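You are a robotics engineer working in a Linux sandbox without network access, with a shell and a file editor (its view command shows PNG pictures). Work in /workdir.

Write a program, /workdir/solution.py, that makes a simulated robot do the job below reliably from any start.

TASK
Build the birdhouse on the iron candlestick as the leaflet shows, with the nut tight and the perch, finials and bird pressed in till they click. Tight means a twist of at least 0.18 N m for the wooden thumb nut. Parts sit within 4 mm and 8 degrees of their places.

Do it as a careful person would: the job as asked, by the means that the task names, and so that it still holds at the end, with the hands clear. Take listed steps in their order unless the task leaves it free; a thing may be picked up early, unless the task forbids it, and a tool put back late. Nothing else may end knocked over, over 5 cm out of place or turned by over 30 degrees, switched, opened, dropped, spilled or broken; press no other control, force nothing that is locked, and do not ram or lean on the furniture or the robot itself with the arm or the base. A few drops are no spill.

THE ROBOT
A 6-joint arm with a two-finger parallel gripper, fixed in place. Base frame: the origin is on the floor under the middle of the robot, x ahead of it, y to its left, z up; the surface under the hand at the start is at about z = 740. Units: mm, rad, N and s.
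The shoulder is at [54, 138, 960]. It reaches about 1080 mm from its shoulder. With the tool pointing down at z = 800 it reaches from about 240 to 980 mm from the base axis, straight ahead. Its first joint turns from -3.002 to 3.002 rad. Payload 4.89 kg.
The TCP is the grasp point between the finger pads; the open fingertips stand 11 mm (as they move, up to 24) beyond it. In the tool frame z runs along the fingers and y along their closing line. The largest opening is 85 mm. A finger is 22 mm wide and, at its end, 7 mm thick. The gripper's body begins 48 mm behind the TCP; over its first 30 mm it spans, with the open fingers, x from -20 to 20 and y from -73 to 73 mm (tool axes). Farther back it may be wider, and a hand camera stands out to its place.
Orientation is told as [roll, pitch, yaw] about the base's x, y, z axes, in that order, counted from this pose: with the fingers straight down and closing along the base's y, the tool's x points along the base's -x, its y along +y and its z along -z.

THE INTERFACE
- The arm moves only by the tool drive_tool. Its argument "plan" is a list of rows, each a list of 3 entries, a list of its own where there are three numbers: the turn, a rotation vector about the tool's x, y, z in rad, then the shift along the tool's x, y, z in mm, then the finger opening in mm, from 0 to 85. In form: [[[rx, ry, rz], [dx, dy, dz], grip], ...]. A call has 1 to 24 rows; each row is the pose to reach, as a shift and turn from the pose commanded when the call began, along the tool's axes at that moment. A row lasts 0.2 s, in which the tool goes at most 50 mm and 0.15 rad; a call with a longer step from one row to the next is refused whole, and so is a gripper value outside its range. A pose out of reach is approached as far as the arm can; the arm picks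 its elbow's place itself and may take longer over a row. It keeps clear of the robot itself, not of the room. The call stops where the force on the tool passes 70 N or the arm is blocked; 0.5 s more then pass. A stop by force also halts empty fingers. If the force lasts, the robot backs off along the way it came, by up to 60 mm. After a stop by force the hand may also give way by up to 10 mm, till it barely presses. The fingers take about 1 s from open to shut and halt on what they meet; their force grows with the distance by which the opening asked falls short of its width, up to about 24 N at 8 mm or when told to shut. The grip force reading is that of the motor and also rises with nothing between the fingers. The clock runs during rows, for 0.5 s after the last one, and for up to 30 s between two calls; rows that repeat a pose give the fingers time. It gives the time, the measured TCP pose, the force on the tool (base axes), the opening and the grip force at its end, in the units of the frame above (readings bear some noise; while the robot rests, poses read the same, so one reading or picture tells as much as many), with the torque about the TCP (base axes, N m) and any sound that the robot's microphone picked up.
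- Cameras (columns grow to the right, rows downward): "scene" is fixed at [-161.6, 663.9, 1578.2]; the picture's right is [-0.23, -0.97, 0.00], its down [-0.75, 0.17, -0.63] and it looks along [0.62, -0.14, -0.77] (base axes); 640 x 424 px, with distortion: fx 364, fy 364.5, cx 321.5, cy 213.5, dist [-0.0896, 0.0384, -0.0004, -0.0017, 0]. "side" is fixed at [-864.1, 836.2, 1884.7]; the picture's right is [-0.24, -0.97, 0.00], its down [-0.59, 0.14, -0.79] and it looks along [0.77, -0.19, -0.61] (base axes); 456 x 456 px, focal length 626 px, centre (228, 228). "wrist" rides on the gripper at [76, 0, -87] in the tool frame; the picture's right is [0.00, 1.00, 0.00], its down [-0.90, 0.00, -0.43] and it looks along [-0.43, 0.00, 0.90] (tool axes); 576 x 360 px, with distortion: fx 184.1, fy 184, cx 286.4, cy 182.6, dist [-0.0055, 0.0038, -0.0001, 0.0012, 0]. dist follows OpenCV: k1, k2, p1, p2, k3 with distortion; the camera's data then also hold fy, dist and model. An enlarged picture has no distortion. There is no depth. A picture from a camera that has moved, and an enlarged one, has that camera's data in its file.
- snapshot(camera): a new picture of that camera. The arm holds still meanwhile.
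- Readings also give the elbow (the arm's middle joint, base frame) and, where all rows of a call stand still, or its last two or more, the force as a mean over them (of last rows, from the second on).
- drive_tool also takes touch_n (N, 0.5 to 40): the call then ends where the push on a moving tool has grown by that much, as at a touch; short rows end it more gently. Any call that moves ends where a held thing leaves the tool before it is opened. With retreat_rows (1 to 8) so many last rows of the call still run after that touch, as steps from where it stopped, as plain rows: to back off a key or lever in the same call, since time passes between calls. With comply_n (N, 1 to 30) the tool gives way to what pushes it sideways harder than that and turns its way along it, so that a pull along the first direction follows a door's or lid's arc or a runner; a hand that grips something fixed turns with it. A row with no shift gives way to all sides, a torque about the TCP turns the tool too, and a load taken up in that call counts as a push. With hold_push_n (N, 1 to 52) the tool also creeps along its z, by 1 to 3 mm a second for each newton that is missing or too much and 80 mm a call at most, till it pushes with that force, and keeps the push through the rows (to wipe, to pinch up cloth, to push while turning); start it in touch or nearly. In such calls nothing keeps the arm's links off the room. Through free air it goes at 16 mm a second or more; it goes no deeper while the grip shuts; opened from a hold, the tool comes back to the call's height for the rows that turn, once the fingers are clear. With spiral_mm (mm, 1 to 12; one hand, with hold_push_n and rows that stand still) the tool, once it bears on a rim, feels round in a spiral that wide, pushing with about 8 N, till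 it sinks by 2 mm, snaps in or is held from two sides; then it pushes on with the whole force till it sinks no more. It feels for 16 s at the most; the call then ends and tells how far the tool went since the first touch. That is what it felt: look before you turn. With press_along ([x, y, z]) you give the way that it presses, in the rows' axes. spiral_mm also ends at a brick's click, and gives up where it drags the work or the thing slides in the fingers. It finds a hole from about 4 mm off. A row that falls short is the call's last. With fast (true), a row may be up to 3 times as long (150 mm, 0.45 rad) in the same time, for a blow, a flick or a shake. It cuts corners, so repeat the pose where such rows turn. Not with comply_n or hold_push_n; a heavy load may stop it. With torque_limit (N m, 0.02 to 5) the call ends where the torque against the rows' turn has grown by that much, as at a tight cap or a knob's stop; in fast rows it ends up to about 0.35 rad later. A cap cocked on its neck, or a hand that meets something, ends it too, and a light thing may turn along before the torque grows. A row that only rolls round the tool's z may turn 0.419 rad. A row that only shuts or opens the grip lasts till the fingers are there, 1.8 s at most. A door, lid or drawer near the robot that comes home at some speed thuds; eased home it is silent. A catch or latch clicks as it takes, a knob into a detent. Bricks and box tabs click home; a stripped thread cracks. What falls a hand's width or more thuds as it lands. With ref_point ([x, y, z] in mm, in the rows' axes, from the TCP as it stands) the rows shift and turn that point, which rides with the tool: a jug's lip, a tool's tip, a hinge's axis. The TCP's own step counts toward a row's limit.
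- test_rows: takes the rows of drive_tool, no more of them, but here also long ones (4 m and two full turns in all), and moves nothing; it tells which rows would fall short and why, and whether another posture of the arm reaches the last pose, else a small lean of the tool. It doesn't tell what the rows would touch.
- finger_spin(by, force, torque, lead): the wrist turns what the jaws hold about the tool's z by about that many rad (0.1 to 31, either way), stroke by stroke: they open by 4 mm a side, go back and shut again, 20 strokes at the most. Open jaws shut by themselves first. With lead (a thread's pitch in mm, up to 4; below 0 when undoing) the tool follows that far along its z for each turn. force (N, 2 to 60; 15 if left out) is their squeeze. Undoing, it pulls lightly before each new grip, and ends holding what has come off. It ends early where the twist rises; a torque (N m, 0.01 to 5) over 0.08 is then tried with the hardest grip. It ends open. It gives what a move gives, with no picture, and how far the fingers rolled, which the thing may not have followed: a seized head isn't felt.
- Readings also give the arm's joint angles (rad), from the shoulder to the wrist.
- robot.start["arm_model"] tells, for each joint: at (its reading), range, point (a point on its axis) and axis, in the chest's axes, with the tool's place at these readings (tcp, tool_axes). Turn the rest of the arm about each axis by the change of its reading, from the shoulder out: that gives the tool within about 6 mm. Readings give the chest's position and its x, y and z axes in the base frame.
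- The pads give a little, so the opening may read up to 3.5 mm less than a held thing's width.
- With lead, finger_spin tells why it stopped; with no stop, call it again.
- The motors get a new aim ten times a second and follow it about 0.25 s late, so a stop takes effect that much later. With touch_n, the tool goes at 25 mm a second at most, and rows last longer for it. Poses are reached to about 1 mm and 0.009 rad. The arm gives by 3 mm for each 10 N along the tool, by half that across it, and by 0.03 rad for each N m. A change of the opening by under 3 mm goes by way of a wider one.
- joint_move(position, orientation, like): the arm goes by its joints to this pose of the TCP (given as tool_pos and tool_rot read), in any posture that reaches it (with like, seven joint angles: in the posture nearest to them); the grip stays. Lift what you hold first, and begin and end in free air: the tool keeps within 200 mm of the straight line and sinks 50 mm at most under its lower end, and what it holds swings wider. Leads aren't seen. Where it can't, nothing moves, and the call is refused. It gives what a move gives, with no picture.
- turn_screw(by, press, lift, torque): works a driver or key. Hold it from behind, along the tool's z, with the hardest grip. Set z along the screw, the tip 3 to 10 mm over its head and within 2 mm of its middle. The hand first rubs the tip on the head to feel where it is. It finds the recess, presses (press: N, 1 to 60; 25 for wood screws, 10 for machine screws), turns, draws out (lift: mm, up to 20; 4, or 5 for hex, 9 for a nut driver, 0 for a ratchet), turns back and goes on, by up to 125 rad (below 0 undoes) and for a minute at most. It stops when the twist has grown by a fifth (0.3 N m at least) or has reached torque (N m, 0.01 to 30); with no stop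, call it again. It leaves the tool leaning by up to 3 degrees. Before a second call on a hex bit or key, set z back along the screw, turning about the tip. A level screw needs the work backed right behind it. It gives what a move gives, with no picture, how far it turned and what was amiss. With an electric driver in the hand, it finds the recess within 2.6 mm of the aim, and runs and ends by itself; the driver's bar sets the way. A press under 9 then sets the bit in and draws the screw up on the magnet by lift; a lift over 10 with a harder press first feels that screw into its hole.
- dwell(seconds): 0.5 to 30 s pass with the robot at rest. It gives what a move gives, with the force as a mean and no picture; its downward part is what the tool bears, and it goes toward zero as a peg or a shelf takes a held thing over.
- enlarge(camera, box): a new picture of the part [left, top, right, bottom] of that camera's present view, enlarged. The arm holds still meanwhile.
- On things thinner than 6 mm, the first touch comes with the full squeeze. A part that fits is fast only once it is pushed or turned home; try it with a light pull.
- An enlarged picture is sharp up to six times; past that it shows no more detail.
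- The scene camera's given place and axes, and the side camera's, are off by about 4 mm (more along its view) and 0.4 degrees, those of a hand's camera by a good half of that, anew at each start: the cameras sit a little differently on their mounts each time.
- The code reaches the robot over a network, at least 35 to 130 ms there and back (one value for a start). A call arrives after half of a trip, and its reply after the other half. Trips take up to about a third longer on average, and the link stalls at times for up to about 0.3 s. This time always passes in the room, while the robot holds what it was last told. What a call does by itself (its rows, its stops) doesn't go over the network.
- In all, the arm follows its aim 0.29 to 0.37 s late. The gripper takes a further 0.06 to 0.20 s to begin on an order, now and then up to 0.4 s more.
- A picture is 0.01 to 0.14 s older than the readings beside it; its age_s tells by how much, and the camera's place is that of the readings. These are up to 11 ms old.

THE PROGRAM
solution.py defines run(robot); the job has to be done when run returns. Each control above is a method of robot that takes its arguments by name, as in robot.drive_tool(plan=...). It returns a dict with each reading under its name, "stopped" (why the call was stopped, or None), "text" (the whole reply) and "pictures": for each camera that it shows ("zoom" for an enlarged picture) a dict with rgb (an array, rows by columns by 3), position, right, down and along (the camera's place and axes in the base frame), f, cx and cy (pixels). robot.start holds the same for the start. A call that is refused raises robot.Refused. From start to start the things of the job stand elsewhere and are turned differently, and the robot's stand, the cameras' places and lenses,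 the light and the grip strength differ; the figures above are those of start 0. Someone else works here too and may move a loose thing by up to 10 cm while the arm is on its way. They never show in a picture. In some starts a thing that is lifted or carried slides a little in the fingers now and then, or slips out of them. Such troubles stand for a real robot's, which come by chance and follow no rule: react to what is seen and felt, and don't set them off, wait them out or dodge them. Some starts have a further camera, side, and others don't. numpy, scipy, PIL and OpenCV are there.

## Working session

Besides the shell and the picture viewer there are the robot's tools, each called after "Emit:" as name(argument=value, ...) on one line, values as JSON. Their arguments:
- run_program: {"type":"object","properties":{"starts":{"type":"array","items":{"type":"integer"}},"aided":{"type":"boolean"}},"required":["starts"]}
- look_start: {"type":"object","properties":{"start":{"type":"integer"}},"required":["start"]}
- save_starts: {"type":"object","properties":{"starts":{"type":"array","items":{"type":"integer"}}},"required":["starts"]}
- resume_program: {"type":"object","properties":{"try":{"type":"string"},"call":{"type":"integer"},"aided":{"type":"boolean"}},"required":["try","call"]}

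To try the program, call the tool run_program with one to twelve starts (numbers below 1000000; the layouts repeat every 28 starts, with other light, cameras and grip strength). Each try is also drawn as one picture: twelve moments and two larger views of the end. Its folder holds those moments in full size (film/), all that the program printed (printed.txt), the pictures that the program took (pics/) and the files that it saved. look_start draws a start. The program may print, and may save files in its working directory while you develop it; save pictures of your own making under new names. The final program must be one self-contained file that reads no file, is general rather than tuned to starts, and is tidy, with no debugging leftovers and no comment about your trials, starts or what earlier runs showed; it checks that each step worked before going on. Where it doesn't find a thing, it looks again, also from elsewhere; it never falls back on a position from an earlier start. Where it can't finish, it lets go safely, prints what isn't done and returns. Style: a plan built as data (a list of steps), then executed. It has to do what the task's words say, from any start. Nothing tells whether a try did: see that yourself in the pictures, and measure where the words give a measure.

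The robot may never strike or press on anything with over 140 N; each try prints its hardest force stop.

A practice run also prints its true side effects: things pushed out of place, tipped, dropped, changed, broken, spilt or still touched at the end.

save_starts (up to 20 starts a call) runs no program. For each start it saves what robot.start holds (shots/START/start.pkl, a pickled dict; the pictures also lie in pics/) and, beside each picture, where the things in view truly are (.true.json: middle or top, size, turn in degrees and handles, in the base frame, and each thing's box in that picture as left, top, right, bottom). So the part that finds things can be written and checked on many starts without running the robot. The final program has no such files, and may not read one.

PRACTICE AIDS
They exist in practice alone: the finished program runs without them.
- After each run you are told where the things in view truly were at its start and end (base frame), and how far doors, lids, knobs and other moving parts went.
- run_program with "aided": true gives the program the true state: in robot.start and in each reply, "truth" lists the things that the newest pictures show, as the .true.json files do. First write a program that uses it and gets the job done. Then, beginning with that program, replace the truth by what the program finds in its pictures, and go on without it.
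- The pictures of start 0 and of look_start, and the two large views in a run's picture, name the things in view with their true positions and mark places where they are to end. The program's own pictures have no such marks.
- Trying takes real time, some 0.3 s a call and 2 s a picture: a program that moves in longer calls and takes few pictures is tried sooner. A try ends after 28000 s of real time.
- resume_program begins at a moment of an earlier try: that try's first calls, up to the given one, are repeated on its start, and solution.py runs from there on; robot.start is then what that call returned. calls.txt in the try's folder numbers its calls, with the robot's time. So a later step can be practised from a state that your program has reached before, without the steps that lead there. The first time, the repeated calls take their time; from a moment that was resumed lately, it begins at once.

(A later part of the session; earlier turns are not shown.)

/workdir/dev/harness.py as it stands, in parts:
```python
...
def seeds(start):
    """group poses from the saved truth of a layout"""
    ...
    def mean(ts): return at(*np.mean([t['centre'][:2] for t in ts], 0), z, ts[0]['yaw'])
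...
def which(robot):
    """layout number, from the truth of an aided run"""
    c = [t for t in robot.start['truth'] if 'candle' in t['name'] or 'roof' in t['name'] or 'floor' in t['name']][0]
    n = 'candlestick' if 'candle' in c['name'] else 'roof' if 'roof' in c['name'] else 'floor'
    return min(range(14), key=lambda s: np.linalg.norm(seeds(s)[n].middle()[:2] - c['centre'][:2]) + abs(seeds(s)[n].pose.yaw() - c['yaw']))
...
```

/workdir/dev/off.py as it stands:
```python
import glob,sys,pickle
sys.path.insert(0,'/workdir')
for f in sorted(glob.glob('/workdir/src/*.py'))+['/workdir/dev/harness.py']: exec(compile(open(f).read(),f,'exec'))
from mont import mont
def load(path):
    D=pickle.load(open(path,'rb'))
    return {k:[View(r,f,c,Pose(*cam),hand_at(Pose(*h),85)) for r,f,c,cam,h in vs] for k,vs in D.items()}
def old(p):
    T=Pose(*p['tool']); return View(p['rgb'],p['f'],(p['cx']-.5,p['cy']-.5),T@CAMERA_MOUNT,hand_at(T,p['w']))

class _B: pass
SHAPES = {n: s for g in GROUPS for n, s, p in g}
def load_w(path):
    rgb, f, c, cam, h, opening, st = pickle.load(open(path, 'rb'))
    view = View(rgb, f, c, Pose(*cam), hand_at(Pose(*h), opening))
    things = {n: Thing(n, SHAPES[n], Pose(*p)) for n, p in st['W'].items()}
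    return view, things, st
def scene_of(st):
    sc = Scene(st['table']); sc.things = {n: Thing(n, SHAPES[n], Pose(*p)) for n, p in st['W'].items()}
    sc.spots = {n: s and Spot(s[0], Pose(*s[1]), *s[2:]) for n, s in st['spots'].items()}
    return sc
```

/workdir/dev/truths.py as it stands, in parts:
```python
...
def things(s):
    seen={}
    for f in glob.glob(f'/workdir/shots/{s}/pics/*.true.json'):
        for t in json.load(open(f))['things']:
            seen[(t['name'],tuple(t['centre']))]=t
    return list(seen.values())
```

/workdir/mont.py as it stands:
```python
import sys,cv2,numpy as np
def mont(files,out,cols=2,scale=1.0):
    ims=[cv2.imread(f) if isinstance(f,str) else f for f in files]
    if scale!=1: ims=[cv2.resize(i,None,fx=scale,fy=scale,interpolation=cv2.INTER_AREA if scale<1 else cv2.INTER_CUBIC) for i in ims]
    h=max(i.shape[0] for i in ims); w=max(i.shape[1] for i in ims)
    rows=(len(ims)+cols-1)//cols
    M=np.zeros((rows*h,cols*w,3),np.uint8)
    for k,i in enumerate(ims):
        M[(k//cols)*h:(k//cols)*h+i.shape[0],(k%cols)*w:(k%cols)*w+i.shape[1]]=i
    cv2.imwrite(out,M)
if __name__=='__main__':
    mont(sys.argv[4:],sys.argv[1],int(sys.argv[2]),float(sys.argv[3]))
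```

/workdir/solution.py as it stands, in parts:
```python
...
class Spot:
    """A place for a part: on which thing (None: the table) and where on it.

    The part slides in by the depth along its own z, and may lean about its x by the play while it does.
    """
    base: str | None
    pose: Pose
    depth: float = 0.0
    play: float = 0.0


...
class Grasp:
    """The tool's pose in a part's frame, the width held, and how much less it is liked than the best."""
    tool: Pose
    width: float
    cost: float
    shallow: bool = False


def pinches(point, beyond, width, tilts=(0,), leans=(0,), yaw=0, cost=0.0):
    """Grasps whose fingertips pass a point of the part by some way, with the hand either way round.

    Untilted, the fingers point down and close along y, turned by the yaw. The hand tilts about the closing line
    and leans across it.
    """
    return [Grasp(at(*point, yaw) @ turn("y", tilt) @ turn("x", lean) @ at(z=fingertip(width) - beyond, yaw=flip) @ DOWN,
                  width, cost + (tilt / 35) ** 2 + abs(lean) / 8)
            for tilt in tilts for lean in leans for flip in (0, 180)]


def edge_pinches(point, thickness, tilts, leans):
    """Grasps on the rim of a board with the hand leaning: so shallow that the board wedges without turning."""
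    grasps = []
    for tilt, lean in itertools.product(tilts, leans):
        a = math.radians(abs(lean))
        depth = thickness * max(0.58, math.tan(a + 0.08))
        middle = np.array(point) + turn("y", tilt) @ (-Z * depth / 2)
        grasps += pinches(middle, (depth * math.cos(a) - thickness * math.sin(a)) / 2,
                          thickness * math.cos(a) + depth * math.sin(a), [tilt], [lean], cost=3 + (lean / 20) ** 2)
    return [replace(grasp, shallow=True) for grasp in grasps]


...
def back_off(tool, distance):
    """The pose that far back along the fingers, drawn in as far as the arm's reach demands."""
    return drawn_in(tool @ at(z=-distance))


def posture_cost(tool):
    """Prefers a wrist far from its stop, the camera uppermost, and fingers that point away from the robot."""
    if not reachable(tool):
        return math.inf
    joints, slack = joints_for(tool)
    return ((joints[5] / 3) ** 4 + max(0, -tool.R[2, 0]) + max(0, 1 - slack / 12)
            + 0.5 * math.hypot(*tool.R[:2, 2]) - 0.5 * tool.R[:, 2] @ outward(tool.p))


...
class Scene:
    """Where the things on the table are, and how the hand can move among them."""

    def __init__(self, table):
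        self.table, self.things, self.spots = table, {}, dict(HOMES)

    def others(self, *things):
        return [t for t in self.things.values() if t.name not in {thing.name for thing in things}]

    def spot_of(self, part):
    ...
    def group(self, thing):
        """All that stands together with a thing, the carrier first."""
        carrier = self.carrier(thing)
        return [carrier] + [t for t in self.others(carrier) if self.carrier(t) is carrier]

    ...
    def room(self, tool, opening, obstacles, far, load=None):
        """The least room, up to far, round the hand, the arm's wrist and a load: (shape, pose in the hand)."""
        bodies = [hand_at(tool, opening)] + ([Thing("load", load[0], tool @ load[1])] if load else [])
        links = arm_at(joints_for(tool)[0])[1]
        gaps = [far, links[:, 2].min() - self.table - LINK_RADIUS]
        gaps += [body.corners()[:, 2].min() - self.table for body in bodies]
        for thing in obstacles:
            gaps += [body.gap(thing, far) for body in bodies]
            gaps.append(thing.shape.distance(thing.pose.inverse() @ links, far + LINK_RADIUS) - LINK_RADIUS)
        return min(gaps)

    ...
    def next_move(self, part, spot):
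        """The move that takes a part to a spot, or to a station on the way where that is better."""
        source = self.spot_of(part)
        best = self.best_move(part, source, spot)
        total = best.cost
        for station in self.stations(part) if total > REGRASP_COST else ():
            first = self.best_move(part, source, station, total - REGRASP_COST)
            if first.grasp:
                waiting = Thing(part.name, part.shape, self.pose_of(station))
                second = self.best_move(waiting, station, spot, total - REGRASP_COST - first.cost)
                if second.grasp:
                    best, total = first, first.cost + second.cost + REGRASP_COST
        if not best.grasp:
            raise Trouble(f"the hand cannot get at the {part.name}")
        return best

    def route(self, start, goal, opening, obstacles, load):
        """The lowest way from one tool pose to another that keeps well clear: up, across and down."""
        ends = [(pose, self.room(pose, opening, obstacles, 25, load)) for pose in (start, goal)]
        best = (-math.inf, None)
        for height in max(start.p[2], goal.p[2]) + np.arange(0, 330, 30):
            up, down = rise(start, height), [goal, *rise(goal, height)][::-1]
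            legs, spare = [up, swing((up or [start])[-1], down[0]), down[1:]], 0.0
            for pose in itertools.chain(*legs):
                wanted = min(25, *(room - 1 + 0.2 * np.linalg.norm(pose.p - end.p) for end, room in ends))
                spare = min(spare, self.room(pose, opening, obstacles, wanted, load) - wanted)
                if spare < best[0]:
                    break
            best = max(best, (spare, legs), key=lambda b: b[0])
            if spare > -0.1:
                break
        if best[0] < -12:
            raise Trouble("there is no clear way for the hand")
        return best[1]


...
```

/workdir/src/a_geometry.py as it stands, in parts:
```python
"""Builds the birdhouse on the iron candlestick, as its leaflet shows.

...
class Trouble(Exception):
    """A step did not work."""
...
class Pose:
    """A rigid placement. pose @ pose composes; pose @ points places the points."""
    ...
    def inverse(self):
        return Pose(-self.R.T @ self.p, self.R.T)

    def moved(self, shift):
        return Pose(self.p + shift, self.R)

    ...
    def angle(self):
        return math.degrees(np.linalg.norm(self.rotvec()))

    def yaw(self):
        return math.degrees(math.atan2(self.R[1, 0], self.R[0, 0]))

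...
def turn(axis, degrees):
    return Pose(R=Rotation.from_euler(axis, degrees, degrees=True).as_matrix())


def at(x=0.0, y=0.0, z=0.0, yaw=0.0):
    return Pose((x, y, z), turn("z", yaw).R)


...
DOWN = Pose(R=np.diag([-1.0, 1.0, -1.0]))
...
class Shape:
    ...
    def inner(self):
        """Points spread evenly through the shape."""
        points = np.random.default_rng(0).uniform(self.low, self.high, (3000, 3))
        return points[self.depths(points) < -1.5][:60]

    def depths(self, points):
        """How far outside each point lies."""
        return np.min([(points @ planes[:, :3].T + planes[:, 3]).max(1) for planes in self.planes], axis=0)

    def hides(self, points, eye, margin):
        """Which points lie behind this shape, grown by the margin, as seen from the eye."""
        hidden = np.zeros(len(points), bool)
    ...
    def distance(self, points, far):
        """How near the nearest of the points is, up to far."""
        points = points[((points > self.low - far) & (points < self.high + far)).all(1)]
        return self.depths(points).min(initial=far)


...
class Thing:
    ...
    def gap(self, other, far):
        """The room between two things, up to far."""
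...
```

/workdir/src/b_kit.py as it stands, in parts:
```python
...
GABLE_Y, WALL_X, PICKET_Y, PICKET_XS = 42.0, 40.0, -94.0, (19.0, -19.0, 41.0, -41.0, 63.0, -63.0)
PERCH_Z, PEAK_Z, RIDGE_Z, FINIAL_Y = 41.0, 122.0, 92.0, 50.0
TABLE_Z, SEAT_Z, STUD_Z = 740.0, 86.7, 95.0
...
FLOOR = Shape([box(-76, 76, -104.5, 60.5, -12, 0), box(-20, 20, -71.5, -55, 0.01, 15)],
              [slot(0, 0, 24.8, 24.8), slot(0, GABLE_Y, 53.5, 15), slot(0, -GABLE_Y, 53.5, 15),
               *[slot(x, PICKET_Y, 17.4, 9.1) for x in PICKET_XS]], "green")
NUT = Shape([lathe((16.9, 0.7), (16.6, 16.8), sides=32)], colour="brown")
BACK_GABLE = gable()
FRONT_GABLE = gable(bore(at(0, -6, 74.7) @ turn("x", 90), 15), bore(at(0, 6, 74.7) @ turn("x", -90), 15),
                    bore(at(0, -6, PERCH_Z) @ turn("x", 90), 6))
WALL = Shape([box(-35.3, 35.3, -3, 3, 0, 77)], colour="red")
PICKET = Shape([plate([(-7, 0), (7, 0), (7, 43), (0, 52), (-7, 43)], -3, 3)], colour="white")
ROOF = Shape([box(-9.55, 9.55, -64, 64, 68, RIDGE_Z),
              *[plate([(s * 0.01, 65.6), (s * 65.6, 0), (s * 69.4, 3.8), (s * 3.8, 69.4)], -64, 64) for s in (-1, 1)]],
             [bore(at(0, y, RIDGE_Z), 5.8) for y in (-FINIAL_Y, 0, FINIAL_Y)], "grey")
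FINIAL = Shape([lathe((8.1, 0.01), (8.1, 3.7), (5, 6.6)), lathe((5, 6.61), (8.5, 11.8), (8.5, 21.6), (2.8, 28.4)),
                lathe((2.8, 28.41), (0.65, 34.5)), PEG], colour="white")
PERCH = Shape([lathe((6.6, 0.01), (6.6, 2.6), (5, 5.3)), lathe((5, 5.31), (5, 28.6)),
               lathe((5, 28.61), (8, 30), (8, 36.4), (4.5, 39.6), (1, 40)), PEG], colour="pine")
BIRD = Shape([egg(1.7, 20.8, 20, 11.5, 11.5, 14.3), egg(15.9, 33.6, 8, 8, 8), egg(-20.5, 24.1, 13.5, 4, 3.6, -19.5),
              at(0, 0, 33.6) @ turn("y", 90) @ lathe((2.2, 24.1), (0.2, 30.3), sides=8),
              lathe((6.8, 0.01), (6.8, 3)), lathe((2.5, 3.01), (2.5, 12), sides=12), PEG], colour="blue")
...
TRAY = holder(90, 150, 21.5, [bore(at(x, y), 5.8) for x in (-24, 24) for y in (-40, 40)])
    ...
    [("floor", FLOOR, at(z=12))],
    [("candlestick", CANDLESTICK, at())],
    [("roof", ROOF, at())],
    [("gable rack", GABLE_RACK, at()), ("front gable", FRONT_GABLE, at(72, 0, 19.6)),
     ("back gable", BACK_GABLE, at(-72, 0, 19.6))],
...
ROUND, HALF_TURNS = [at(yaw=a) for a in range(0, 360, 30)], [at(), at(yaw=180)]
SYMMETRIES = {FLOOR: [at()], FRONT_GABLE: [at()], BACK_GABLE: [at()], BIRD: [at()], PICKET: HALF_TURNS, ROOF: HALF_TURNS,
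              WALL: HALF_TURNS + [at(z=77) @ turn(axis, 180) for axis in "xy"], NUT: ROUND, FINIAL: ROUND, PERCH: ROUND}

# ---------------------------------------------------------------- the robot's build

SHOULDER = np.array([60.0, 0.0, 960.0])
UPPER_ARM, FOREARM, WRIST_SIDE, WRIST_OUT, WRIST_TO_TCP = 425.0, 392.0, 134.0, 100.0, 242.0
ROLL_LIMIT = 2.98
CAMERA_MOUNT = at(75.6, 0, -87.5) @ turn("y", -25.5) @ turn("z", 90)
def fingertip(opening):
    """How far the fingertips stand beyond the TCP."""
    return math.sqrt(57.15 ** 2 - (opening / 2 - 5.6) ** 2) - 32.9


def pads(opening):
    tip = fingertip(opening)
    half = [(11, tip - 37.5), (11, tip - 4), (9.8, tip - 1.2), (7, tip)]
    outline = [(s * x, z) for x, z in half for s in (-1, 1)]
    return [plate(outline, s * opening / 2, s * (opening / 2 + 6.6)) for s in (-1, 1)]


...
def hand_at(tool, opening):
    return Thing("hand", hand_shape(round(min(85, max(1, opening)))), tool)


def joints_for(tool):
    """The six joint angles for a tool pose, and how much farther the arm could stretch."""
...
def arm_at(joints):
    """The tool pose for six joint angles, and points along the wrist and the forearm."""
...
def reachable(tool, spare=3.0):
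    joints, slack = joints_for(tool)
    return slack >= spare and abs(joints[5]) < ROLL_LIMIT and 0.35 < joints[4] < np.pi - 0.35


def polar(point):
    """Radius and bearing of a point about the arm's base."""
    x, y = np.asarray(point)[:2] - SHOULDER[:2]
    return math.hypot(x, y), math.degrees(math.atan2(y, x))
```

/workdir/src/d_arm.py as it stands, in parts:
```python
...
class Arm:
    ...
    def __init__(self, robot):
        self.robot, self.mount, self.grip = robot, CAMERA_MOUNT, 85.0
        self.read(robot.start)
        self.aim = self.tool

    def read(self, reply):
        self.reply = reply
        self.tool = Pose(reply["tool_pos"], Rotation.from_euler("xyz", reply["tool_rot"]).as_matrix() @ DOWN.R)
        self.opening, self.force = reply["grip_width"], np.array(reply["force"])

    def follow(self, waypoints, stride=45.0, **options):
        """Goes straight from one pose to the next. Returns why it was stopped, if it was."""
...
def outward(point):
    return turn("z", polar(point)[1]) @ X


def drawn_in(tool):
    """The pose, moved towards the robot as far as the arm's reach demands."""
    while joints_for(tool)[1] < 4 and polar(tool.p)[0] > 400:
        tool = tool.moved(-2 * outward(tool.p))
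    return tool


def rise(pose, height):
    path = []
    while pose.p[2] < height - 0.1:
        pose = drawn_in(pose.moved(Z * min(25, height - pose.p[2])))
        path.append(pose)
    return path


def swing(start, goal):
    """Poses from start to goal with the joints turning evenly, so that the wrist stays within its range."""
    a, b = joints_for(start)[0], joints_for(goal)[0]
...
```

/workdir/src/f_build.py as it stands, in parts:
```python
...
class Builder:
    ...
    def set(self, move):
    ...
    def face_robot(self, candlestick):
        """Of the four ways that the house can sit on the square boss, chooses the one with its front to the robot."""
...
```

```bash
cd /workdir && python3 - <<'EOF'
def sub(path, old, new, count=1):
    s = open(path).read()
    assert old in s, (path, old[:60])
    open(path, 'w').write(s.replace(old, new, count))
g = 'src/a_geometry.py'
sub(g, '''        points = np.random.default_rng(0).uniform(self.low, self.high, (3000, 3))
        return points[self.depths(points) < -1.5][:60]
''', '''        points = np.random.default_rng(0).uniform(self.low, self.high, (3000, 3))
        return points[self.depths(points) < -1.5][:60]

    @functools.cached_property
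    def centre(self):
        """The centre of mass."""
        points = np.random.default_rng(0).uniform(self.low, self.high, (20000, 3))
        return points[self.depths(points) < 0].mean(0)
''')
k = 'src/b_kit.py'
sub(k, '''

# ---------------------------------------------------------------- the robot's build
''', '''

def squared(shape, pose):
    """The same pose; for a round part that is not upright, with its y axis level."""
    if SYMMETRIES.get(shape) is not ROUND or abs(pose.R[2, 2]) > 0.98:
        return pose
    return pose @ at(yaw=math.degrees(math.atan2(pose.R[2, 1], pose.R[2, 0])))


@functools.cache
def rests(shape):
    """The poses in which a part can rest on the plane z = 0 with its centre over the origin, the lowest first."""
    planes, poses = ConvexHull(shape.corners).equations, []
    heights = -(planes[:, :3] @ shape.centre + planes[:, 3])
    for height, down in zip(np.sort(heights), planes[np.argsort(heights), :3]):
        stable = (planes[:, :3] @ (shape.centre + height * down) + planes[:, 3]).max() < 0.01
        if stable and all((pose @ same).R[2] @ down > -0.9 for pose in poses for same in SYMMETRIES[shape]):
            lying = squared(shape, Pose(R=Rotation.align_vectors([-Z], [down])[0].as_matrix()))
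            poses.append(lying.moved(Z * height - lying @ shape.centre))
    return poses


# ---------------------------------------------------------------- the robot's build
''')
d = 'src/d_arm.py'
sub(d, '''        self.robot, self.mount, self.grip = robot, CAMERA_MOUNT, 85.0
''', '''        self.robot, self.mount, self.grip, self.heard = robot, CAMERA_MOUNT, 85.0, ""
''')
sub(d, '''        self.opening, self.force = reply["grip_width"], np.array(reply["force"])
''', '''        self.opening, self.force = reply["grip_width"], np.array(reply["force"])
        self.heard += str(reply.get("heard") or "")
''')
EOF
cat > src/e_plan.py <<'EOF'
# ---------------------------------------------------------------- the plan

@dataclass(eq=False)
class Spot:
    """A place for a part: on which thing (None: the table) and where on it.

    The part slides in by the depth along its own z, and may lean about its x by the play while it does.
    """
    base: str | None
    pose: Pose
    depth: float = 0.0
    play: float = 0.0


@dataclass(eq=False)
class Step:
    label: str
    shape: Shape
    spot: Spot
    finish: str = "set"


NUT_SPOT = Spot("floor", at(), STUD_Z - SEAT_Z)
PLAN = [
    Step("the floor on the candlestick", FLOOR, Spot("candlestick", at(z=SEAT_Z), 21)),
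    Step("the nut", NUT, NUT_SPOT, "screw"),
    Step("the back gable", BACK_GABLE, Spot("floor", at(0, GABLE_Y, 0, 180), 11, 3)),
    Step("the front gable", FRONT_GABLE, Spot("floor", at(0, -GABLE_Y), 11, 3)),
    *[Step("a side wall", WALL, Spot("floor", at(x, 0, 0, 90), 66)) for x in (WALL_X, -WALL_X)],
    Step("the perch", PERCH, Spot("front gable", at(0, -6, PERCH_Z) @ turn("x", 90), 11), "click"),
    *[Step("a picket", PICKET, Spot("floor", at(x, PICKET_Y, -11), 11, 3)) for x in PICKET_XS],
    Step("the roof", ROOF, Spot("floor", at(z=56.4), 16)),
    *[Step("a finial", FINIAL, Spot("roof", at(0, y, RIDGE_Z), 11), "click") for y in (FINIAL_Y, -FINIAL_Y)],
    Step("the bird", BIRD, Spot("roof", at(z=RIDGE_Z), 11), "click"),
]

# Where each part stands in its rack or tray.
HOMES = {name: Spot(group[0][0], pose, 14 if shape is WALL else 11, 0 if group[0][1] is TRAY else 3)
         for group in GROUPS for name, shape, pose in group[1:]}


# ---------------------------------------------------------------- grasps

@dataclass(eq=False)
class Grasp:
    """The tool's pose in a part's frame, the width held, and how much less it is liked than the best."""
    tool: Pose
    width: float
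    cost: float = 0.0
    shallow: bool = False


def pinches(point, beyond, width, tilts=(0,), leans=(0,), yaw=0, cost=0.0):
    """Grasps whose fingertips pass a point of the part by some way, with the hand either way round.

    Untilted, the fingers point down and close along y, turned by the yaw. The hand tilts about the closing line
    and leans across it.
    """
    return [Grasp(at(*point, yaw) @ turn("y", tilt) @ turn("x", lean) @ at(z=fingertip(width) - beyond, yaw=flip) @ DOWN,
                  width, cost + (tilt / 35) ** 2 + abs(lean) / 8)
            for tilt in tilts for lean in leans for flip in (0, 180)]


def edge_pinches(point, thickness, tilts, leans):
    """Grasps on the rim of a board with the hand leaning: so shallow that the board wedges without turning."""
    grasps = []
    for tilt, lean in itertools.product(tilts, leans):
        a = math.radians(abs(lean))
        depth = thickness * max(0.58, math.tan(a + 0.08))
        middle = np.array(point) + turn("y", tilt) @ (-Z * depth / 2)
        grasps += pinches(middle, (depth * math.cos(a) - thickness * math.sin(a)) / 2,
                          thickness * math.cos(a) + depth * math.sin(a), [tilt], [lean], cost=3 + (lean / 20) ** 2)
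    return [replace(grasp, shallow=True) for grasp in grasps]


def low_pinches(point, up, closing, width, tilts=(-58, -45, -32, 32, 45, 58)):
    """Grasps for a part that lies with one of its directions up: the pads reach down to a point and no farther."""
    frame, grasps = Pose(point, np.c_[np.cross(closing, up), closing, up]), []
    for grasp in pinches((0, 0, 0), 0, width, tilts, cost=2):
        corners = grasp.tool @ np.concatenate(pads(width))
        lowest = corners[corners[:, 2] < corners[:, 2].min() + 0.3].mean(0)
        grasps.append(replace(grasp, tool=frame @ grasp.tool.moved(-lowest)))
    return grasps


def both(*angles):
    return sorted({s * a for a in angles for s in (-1, 1)})


GABLE_GRASPS = [
    *pinches((0, 0, 107), 11, 12, both(0, 15, 30, 45)),
    *[g for s in (-1, 1) for g in pinches((s * 18, 0, 84), 6, 12, (s * 15, s * 30, s * 45), cost=1)],
    *[g for s in (-1, 1) for g in pinches((s * 26, 0, 80), 4, 12, (s * 60, s * 68, s * 76), cost=1)],
    *edge_pinches((0, 0, PEAK_Z), 12, both(0, 20, 40), both(5, 10, 15, 20, 25, 30, 35)),
    *[g for x in (-WALL_X, WALL_X) for g in low_pinches((x, 6.8, 45), Y, X, 23)],
    *low_pinches((0, 4, -10), -Y, X, 50, both(0, 32, 45, 58))]
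GRASPS = {
    FLOOR: [*pinches((0, -63.2, 8), 5.5, 40, yaw=90), *pinches((0, -63.2, 8), 2, 40, both(15, 30), yaw=90, cost=1),
            *pinches((0, -63.2, 8), 5.5, 16.5, cost=1)],
    NUT: [*pinches((0, 0, 9), 6, 34), *pinches((0, 0, 9), 1.5, 34, both(35, 45, 55, 125, 135, 145), cost=2)],
    BACK_GABLE: GABLE_GRASPS,
    FRONT_GABLE: GABLE_GRASPS,
    WALL: [*[g for x in (-15, 0, 15) for g in pinches((x, 0, 66), 10, 6, both(0, 12, 24, 36), cost=abs(x) / 20)],
           *edge_pinches((0, 0, 77), 6, [0], both(5, 10, 15, 20, 25)),
           *low_pinches((0, -1.2, 52), Y, X, 70.6)],
    PERCH: [*pinches((0, 0, 33.2), 8, 16, (30, 38, 45)), *low_pinches((-6, 0, 31), X, Y, 16)],
    PICKET: [*pinches((0, 0, 36), 8, 6), *pinches((0, 0, 35), 4, 6, both(15, 25, 35)),
             *pinches((0, 0, 34), 1.5, 6, both(45, 55)), *pinches((0, 0, 29), 0, 14, both(50, 60), yaw=90),
             *low_pinches((0, -1.2, 32), Y, X, 14), *low_pinches((-4.5, 0, 32), X, Y, 6)],
    ROOF: [*pinches((0, 0, 83), 9, 19, both(0, 15, 30), yaw=90),
           *[g for y in (-35, 35) for g in pinches((0, y, 83), 3, 19, both(45, 58), yaw=90, cost=2)]],
    FINIAL: [*pinches((0, 0, 17), 9, 17, both(0, 12, 24, 36)), *low_pinches((-6.5, 0, 16), X, Y, 17)],
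    BIRD: [*pinches((1.7, 0, 20.8), 9, 23, both(0, 15, 30), both(0, 8, 16)),
           *[g for s in (-1, 1) for g in low_pinches((-1.5, -7 * s, 30), s * Y, X, 63)]],
}


@functools.cache
def grasps_of(shape):
    """The grasps of a part at which the hand touches it with the pads alone, the best first."""
    part = Thing("part", shape, Pose())
    return sorted((g for g in GRASPS[shape] if hand_at(g.tool, g.width + 4).gap(part, 1) > 0.5), key=lambda g: g.cost)


# ---------------------------------------------------------------- keeping clear

APPROACH_GAP, RELEASE_GAP, LINK_RADIUS = 16.0, 7.0, 62.0
SLOT_COST, TABLE_COST = 6.0, 14.0


def back_off(tool, distance):
    """The pose that far back along the fingers, drawn in as far as the arm's reach demands."""
    return drawn_in(tool @ at(z=-distance))


def posture_cost(tool):
    """Prefers a wrist far from its stop, the camera uppermost, and fingers that point away from the robot."""
    if tool.R[2, 2] > 0.2 or not reachable(tool):
        return math.inf
    joints, slack = joints_for(tool)
    return ((joints[5] / 3) ** 4 + max(0, -tool.R[2, 0]) + max(0, 1 - slack / 12)
            + 0.5 * math.hypot(*tool.R[:2, 2]) - 0.5 * tool.R[:, 2] @ outward(tool.p))


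@dataclass
class Stance:
    """How a part stands in a spot while it is held: how it leans, and which of its like sides is which."""
    cost: float
    lean: Pose = None
    same: Pose = None


@dataclass
class Move:
    """With which grasp and stance to pick a part up, and where to take it."""
    cost: float
    grasp: Grasp = None
    stance: Stance = None
    spot: Spot = None


class Scene:
    """Where the things on the table are, and how the hand can move among them."""

    def __init__(self, table):
        self.table, self.things, self.spots, self.area = table, {}, dict(HOMES), None

    def others(self, *things):
        names = {thing.name for thing in things if thing}
        return [t for t in self.things.values() if t.name not in names]

    def carrier(self, thing):
        spot = self.spots.get(thing.name)
        return self.carrier(self.things[spot.base]) if spot and spot.base else thing

    def group(self, thing):
        """All that stands together with a thing, the carrier first."""
        carrier = self.carrier(thing)
        return [carrier] + [t for t in self.others(carrier) if self.carrier(t) is carrier]

    def pose_of(self, spot):
        return self.things[spot.base].pose @ spot.pose if spot.base else spot.pose

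    def way_out(self, spot, lean):
        return (self.pose_of(spot) @ lean).R[:, 2] if spot.depth else Z

    def free_place(self, part):
        """The roomiest point of the table amid the kit that the hand reaches with ease."""
        corners = np.concatenate([t.pose @ t.shape.points[::5] for t in self.others(part)])[:, :2]
        points = np.random.default_rng(0).dirichlet(np.full(len(self.area), 0.3), 600) @ self.area
        return np.r_[max(points, key=lambda p: np.linalg.norm(corners - p, axis=1).min()
                         - max(0, abs(polar(p)[0] - 620) - 80)), self.table]

    def room(self, tool, opening, obstacles, far, load=None):
        """The least room, up to far, round the hand, the arm's wrist and a load: (shape, pose in the hand)."""
        bodies = [hand_at(tool, opening)] + ([Thing("load", load[0], tool @ load[1])] if load else [])
        links = arm_at(joints_for(tool)[0])[1]
        gaps = [far, links[:, 2].min() - self.table - LINK_RADIUS]
        gaps += [body.corners()[:, 2].min() - self.table for body in bodies]
        for thing in obstacles:
            gaps += [body.gap(thing, far) for body in bodies]
            gaps.append(thing.shape.distance(thing.pose.inverse() @ links, far + LINK_RADIUS) - LINK_RADIUS)
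        return min(gaps)

    def crowding(self, part, out, tool, width, opening, least):
        """How cramped it is to come to a part, grasp it and draw it out, or the reverse."""
        if not reachable(tool.moved(out)):
            return math.inf
        others, room = self.others(part), 6.0
        for pose, size, obstacles in ((tool, width, others), (tool, opening, others), (tool.moved(out), width, others),
                                      (back_off(tool, 20), opening, [part, *others])):
            room = self.room(pose, size, obstacles, room)
            if room < least:
                return math.inf
        return (6 - room) / 3

    def stance(self, part, spot, grasp, gap, least=1.5):
        """The best way for a part to stand in a spot with the hand on it."""
        pose, ways = self.pose_of(spot), []
        for lean in both(0, 0 if grasp.shallow else spot.play):
            for same in SYMMETRIES[part.shape]:
                tool = pose @ turn("x", lean) @ same @ grasp.tool
                askew = spot is NUT_SPOT and (tool.R[2, 2] > -0.998 or math.dist(tool.p[:2], pose.p[:2]) > 2.5)
                ways.append(Stance(math.inf if askew else posture_cost(tool) + abs(lean) / 5, turn("x", lean), same))
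        best = Stance(math.inf)
        for way in sorted(ways, key=lambda w: w.cost):
            if way.cost < best.cost - 0.1:
                standing = Thing(part.name, part.shape, pose @ way.lean @ way.same)
                way.cost += self.crowding(standing, self.way_out(spot, way.lean) * (spot.depth + 4),
                                          standing.pose @ grasp.tool, grasp.width, min(85, grasp.width + gap), least)
                best = min(best, way, key=lambda w: w.cost)
        return best

    def stations(self, part):
        """Vacant spots where a part can stand while the hand changes its grasp: slots first, then the table."""
        kinds = {FRONT_GABLE, BACK_GABLE} if part.shape in (FRONT_GABLE, BACK_GABLE) else {part.shape}
        spots = [HOMES[name] for group in GROUPS for name, shape, _ in group[1:] if shape in kinds]
        if len(kinds) > 1:
            spots += [step.spot for step in PLAN if step.shape in kinds]
            spots += [replace(spot, pose=spot.pose @ at(yaw=180)) for spot in spots]
        spots = [s for s in spots if all(math.dist(t.pose.p, self.pose_of(s).p) > 10 for t in self.others(part))]
        place = self.free_place(part)
        return spots + [Spot(None, at(*place, yaw) @ rest) for rest in rests(part.shape) for yaw in range(0, 360, 45)]

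    def source(self, part):
        """The spot that a part is in, just as it stands."""
        return replace(self.spots.get(part.name) or Spot(None, None), base=None, pose=part.pose)

    def next_move(self, part, goal):
        """The first move of the cheapest chain that takes a part to its goal, by way of stations if need be."""
        stance = functools.cache(functools.partial(self.stance, part))

        def best_move(here, there, limit):
            best = Move(limit)
            for grasp in itertools.takewhile(lambda g: g.cost < best.cost - 0.1, grasps_of(part.shape)):
                pick = stance(here, grasp, APPROACH_GAP)
                if grasp.cost + pick.cost < best.cost:
                    cost = grasp.cost + pick.cost + stance(there, grasp, RELEASE_GAP).cost
                    best = min(best, Move(cost, grasp, pick, there), key=lambda move: move.cost)
            return best

        reached, waiting = {self.source(part): (0.0, None)}, [goal, *self.stations(part)]
        while reached:
            here = min(reached, key=lambda spot: reached[spot][0])
            total, first = reached.pop(here)
            if here is goal:
                return first
            waiting = [spot for spot in waiting if spot is not here]
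            for there in waiting:
                base = total + (0 if there is goal else SLOT_COST if there.base else TABLE_COST)
                move = best_move(here, there, min(reached.get(s, [math.inf])[0] for s in (there, goal)) - base)
                if move.grasp:
                    reached[there] = (base + move.cost, first or move)
        raise Trouble(f"the hand cannot get at the {part.name}")

    def route(self, start, goal, opening, obstacles, load):
        """The lowest way from one tool pose to another that keeps well clear: up, across and down."""
        ends = [(pose, self.room(pose, opening, obstacles, 25, load)) for pose in (start, goal)]
        best = (-math.inf, None)
        for height in max(start.p[2], goal.p[2]) + np.arange(0, 330, 30):
            up, down = rise(start, height), [goal, *rise(goal, height)][::-1]
            legs, spare = [up, swing((up or [start])[-1], down[0]), down[1:]], 0.0
            for pose in itertools.chain(*legs):
                wanted = min(25, *(room - 1 + 0.2 * np.linalg.norm(pose.p - end.p) for end, room in ends))
                spare = min(spare, self.room(pose, opening, obstacles, wanted, load) - wanted)
                if spare < best[0]:
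                    break
            best = max(best, (spare, legs), key=lambda b: b[0])
            if spare > -0.1:
                break
        if best[0] < -12:
            raise Trouble("there is no clear way for the hand")
        return best[1]


EOF
cat > dev/p1.py <<'EOF'
exec(open('/workdir/dev/off.py').read())
def desc(m):
    g=m.grasp; z=g.tool.R[:,2]; y=g.tool.R[:,1]
    return '%.1f off%.0f lean%.0f w%.0f play%.0f'%(m.cost,math.degrees(math.acos(-z[2])),math.degrees(math.asin(y[2])),g.width,m.stance.lean.angle())
def fresh(s):
    S=Scene(740.4); S.things=seeds(s); Builder.face_robot(None,S.things['candlestick'])
    S.area = np.array([t.middle()[:2] for t in S.things.values() if t.name not in HOMES and t.name != 'leaflet']); return S
def chain(S, t, st, out, always=False):
    for k in range(6):
        try: m=S.next_move(t,st.spot)
        except Trouble: out.append(t.name+' NONE'); break
        if always or m.cost>3 or m.spot is not st.spot: out.append(f'{t.name}{"" if m.spot is st.spot else " via "+(m.spot.base or str(m.spot.pose.R[2].round(1)))}: '+desc(m))
        t.pose=S.pose_of(m.spot); S.spots[t.name]=m.spot
        if m.spot is st.spot: break
    t.pose=S.pose_of(st.spot); S.spots[t.name]=st.spot
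if __name__ == '__main__':
  for name, sh in SHAPES.items():
    if sh in GRASPS and name[-1] not in '23456': print(name, len(GRASPS[sh]), len(grasps_of(sh)), [tuple(r.R[2].round(1).tolist()) for r in rests(sh)])
  for s in map(int,sys.argv[1:]):
    S=fresh(s); done=set(); out=[]; t0=_time.time()
    for st in PLAN:
        t=min([t for t in S.things.values() if t.shape is st.shape and t.name not in done],key=lambda t:polar(t.pose.p)[0])
        chain(S, t, st, out); done.add(t.name)
    print(s,'t%.0f'%(_time.time()-t0),' | '.join(out),flush=True)
EOF
timeout 560 python3 -u dev/p1.py 0 1 2 3 8 2>&1 | cut -c1-700
```

```text
floor 12 12 [(0.0, 0.0, 1.0), (-0.0, -0.1, -1.0), (-1.0, 0.0, 0.0), (1.0, 0.0, 0.0), (0.0, 1.0, 0.0), (-0.0, -1.0, 0.0)]
roof 26 26 [(0.8, 0.0, -0.6), (-0.0, 0.0, -1.0), (0.0, 0.0, 1.0), (-0.0, -1.0, 0.0)]
front gable 216 206 [(0.0, 1.0, 0.0), (-0.0, -1.0, 0.0), (-1.0, 0.0, 0.0), (1.0, 0.0, 0.0), (-0.7, 0.0, -0.7), (0.7, 0.0, -0.7), (0.0, 0.0, 1.0)]
back gable 216 206 [(0.0, 1.0, 0.0), (-0.0, -1.0, 0.0), (-1.0, 0.0, 0.0), (1.0, 0.0, 0.0), (-0.7, 0.0, -0.7), (0.7, 0.0, -0.7), (0.0, 0.0, 1.0)]
wall 1 74 74 [(-0.0, -1.0, 0.0), (-1.0, 0.0, 0.0), (0.0, 0.0, 1.0)]
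picket 1 54 54 [(-0.0, -1.0, 0.0), (-1.0, 0.0, 0.0), (0.0, 0.0, 1.0)]
perch 18 18 [(1.0, -0.0, 0.0), (0.1, -0.0, -1.0), (0.0, 0.0, 1.0)]
finial 1 26 26 [(1.0, -0.0, 0.0), (-0.0, 0.0, -1.0), (0.0, 0.0, 1.0)]
bird 74 74 [(0.0, -1.0, -0.2), (0.0, 1.0, -0.2), (0.0, 0.0, 1.0)]
nut 26 26 [(0.0, 0.0, 1.0), (-0.0, 0.0, -1.0), (1.0, -0.0, -0.0)]
0 t8 picket 1: 3.5 off35 lean0 w6 play0 | picket 4: 3.5 off35 lean-0 w6 play0
1 t8 back gable via floor: 7.0 off20 lean-20 w14 play0 | front gable: 6.7 off20 lean-20 w14 play0 | picket 1: 3.4 off35 lean0 w6 play0 | picket 4: 3.6 off35 lean0 w6 play0
2 t8 picket 1: 3.5 off35 lean-0 w6 play0 | picket 2: 3.6 off35 lean-0 w6 play0
3 t8 back gable: 6.1 off15 lean15 w13 play0 | front gable: 6.3 off25 lean-14 w13 play0 | picket 1: 3.4 off35 lean0 w6 play0 | picket 4: 3.5 off35 lean-0 w6 play0
8 t9 back gable via floor: 3.6 off45 lean0 w12 play0 | picket 1: 3.4 off35 lean-0 w6 play0 | picket 4: 3.6 off35 lean-0 w6 play0
```

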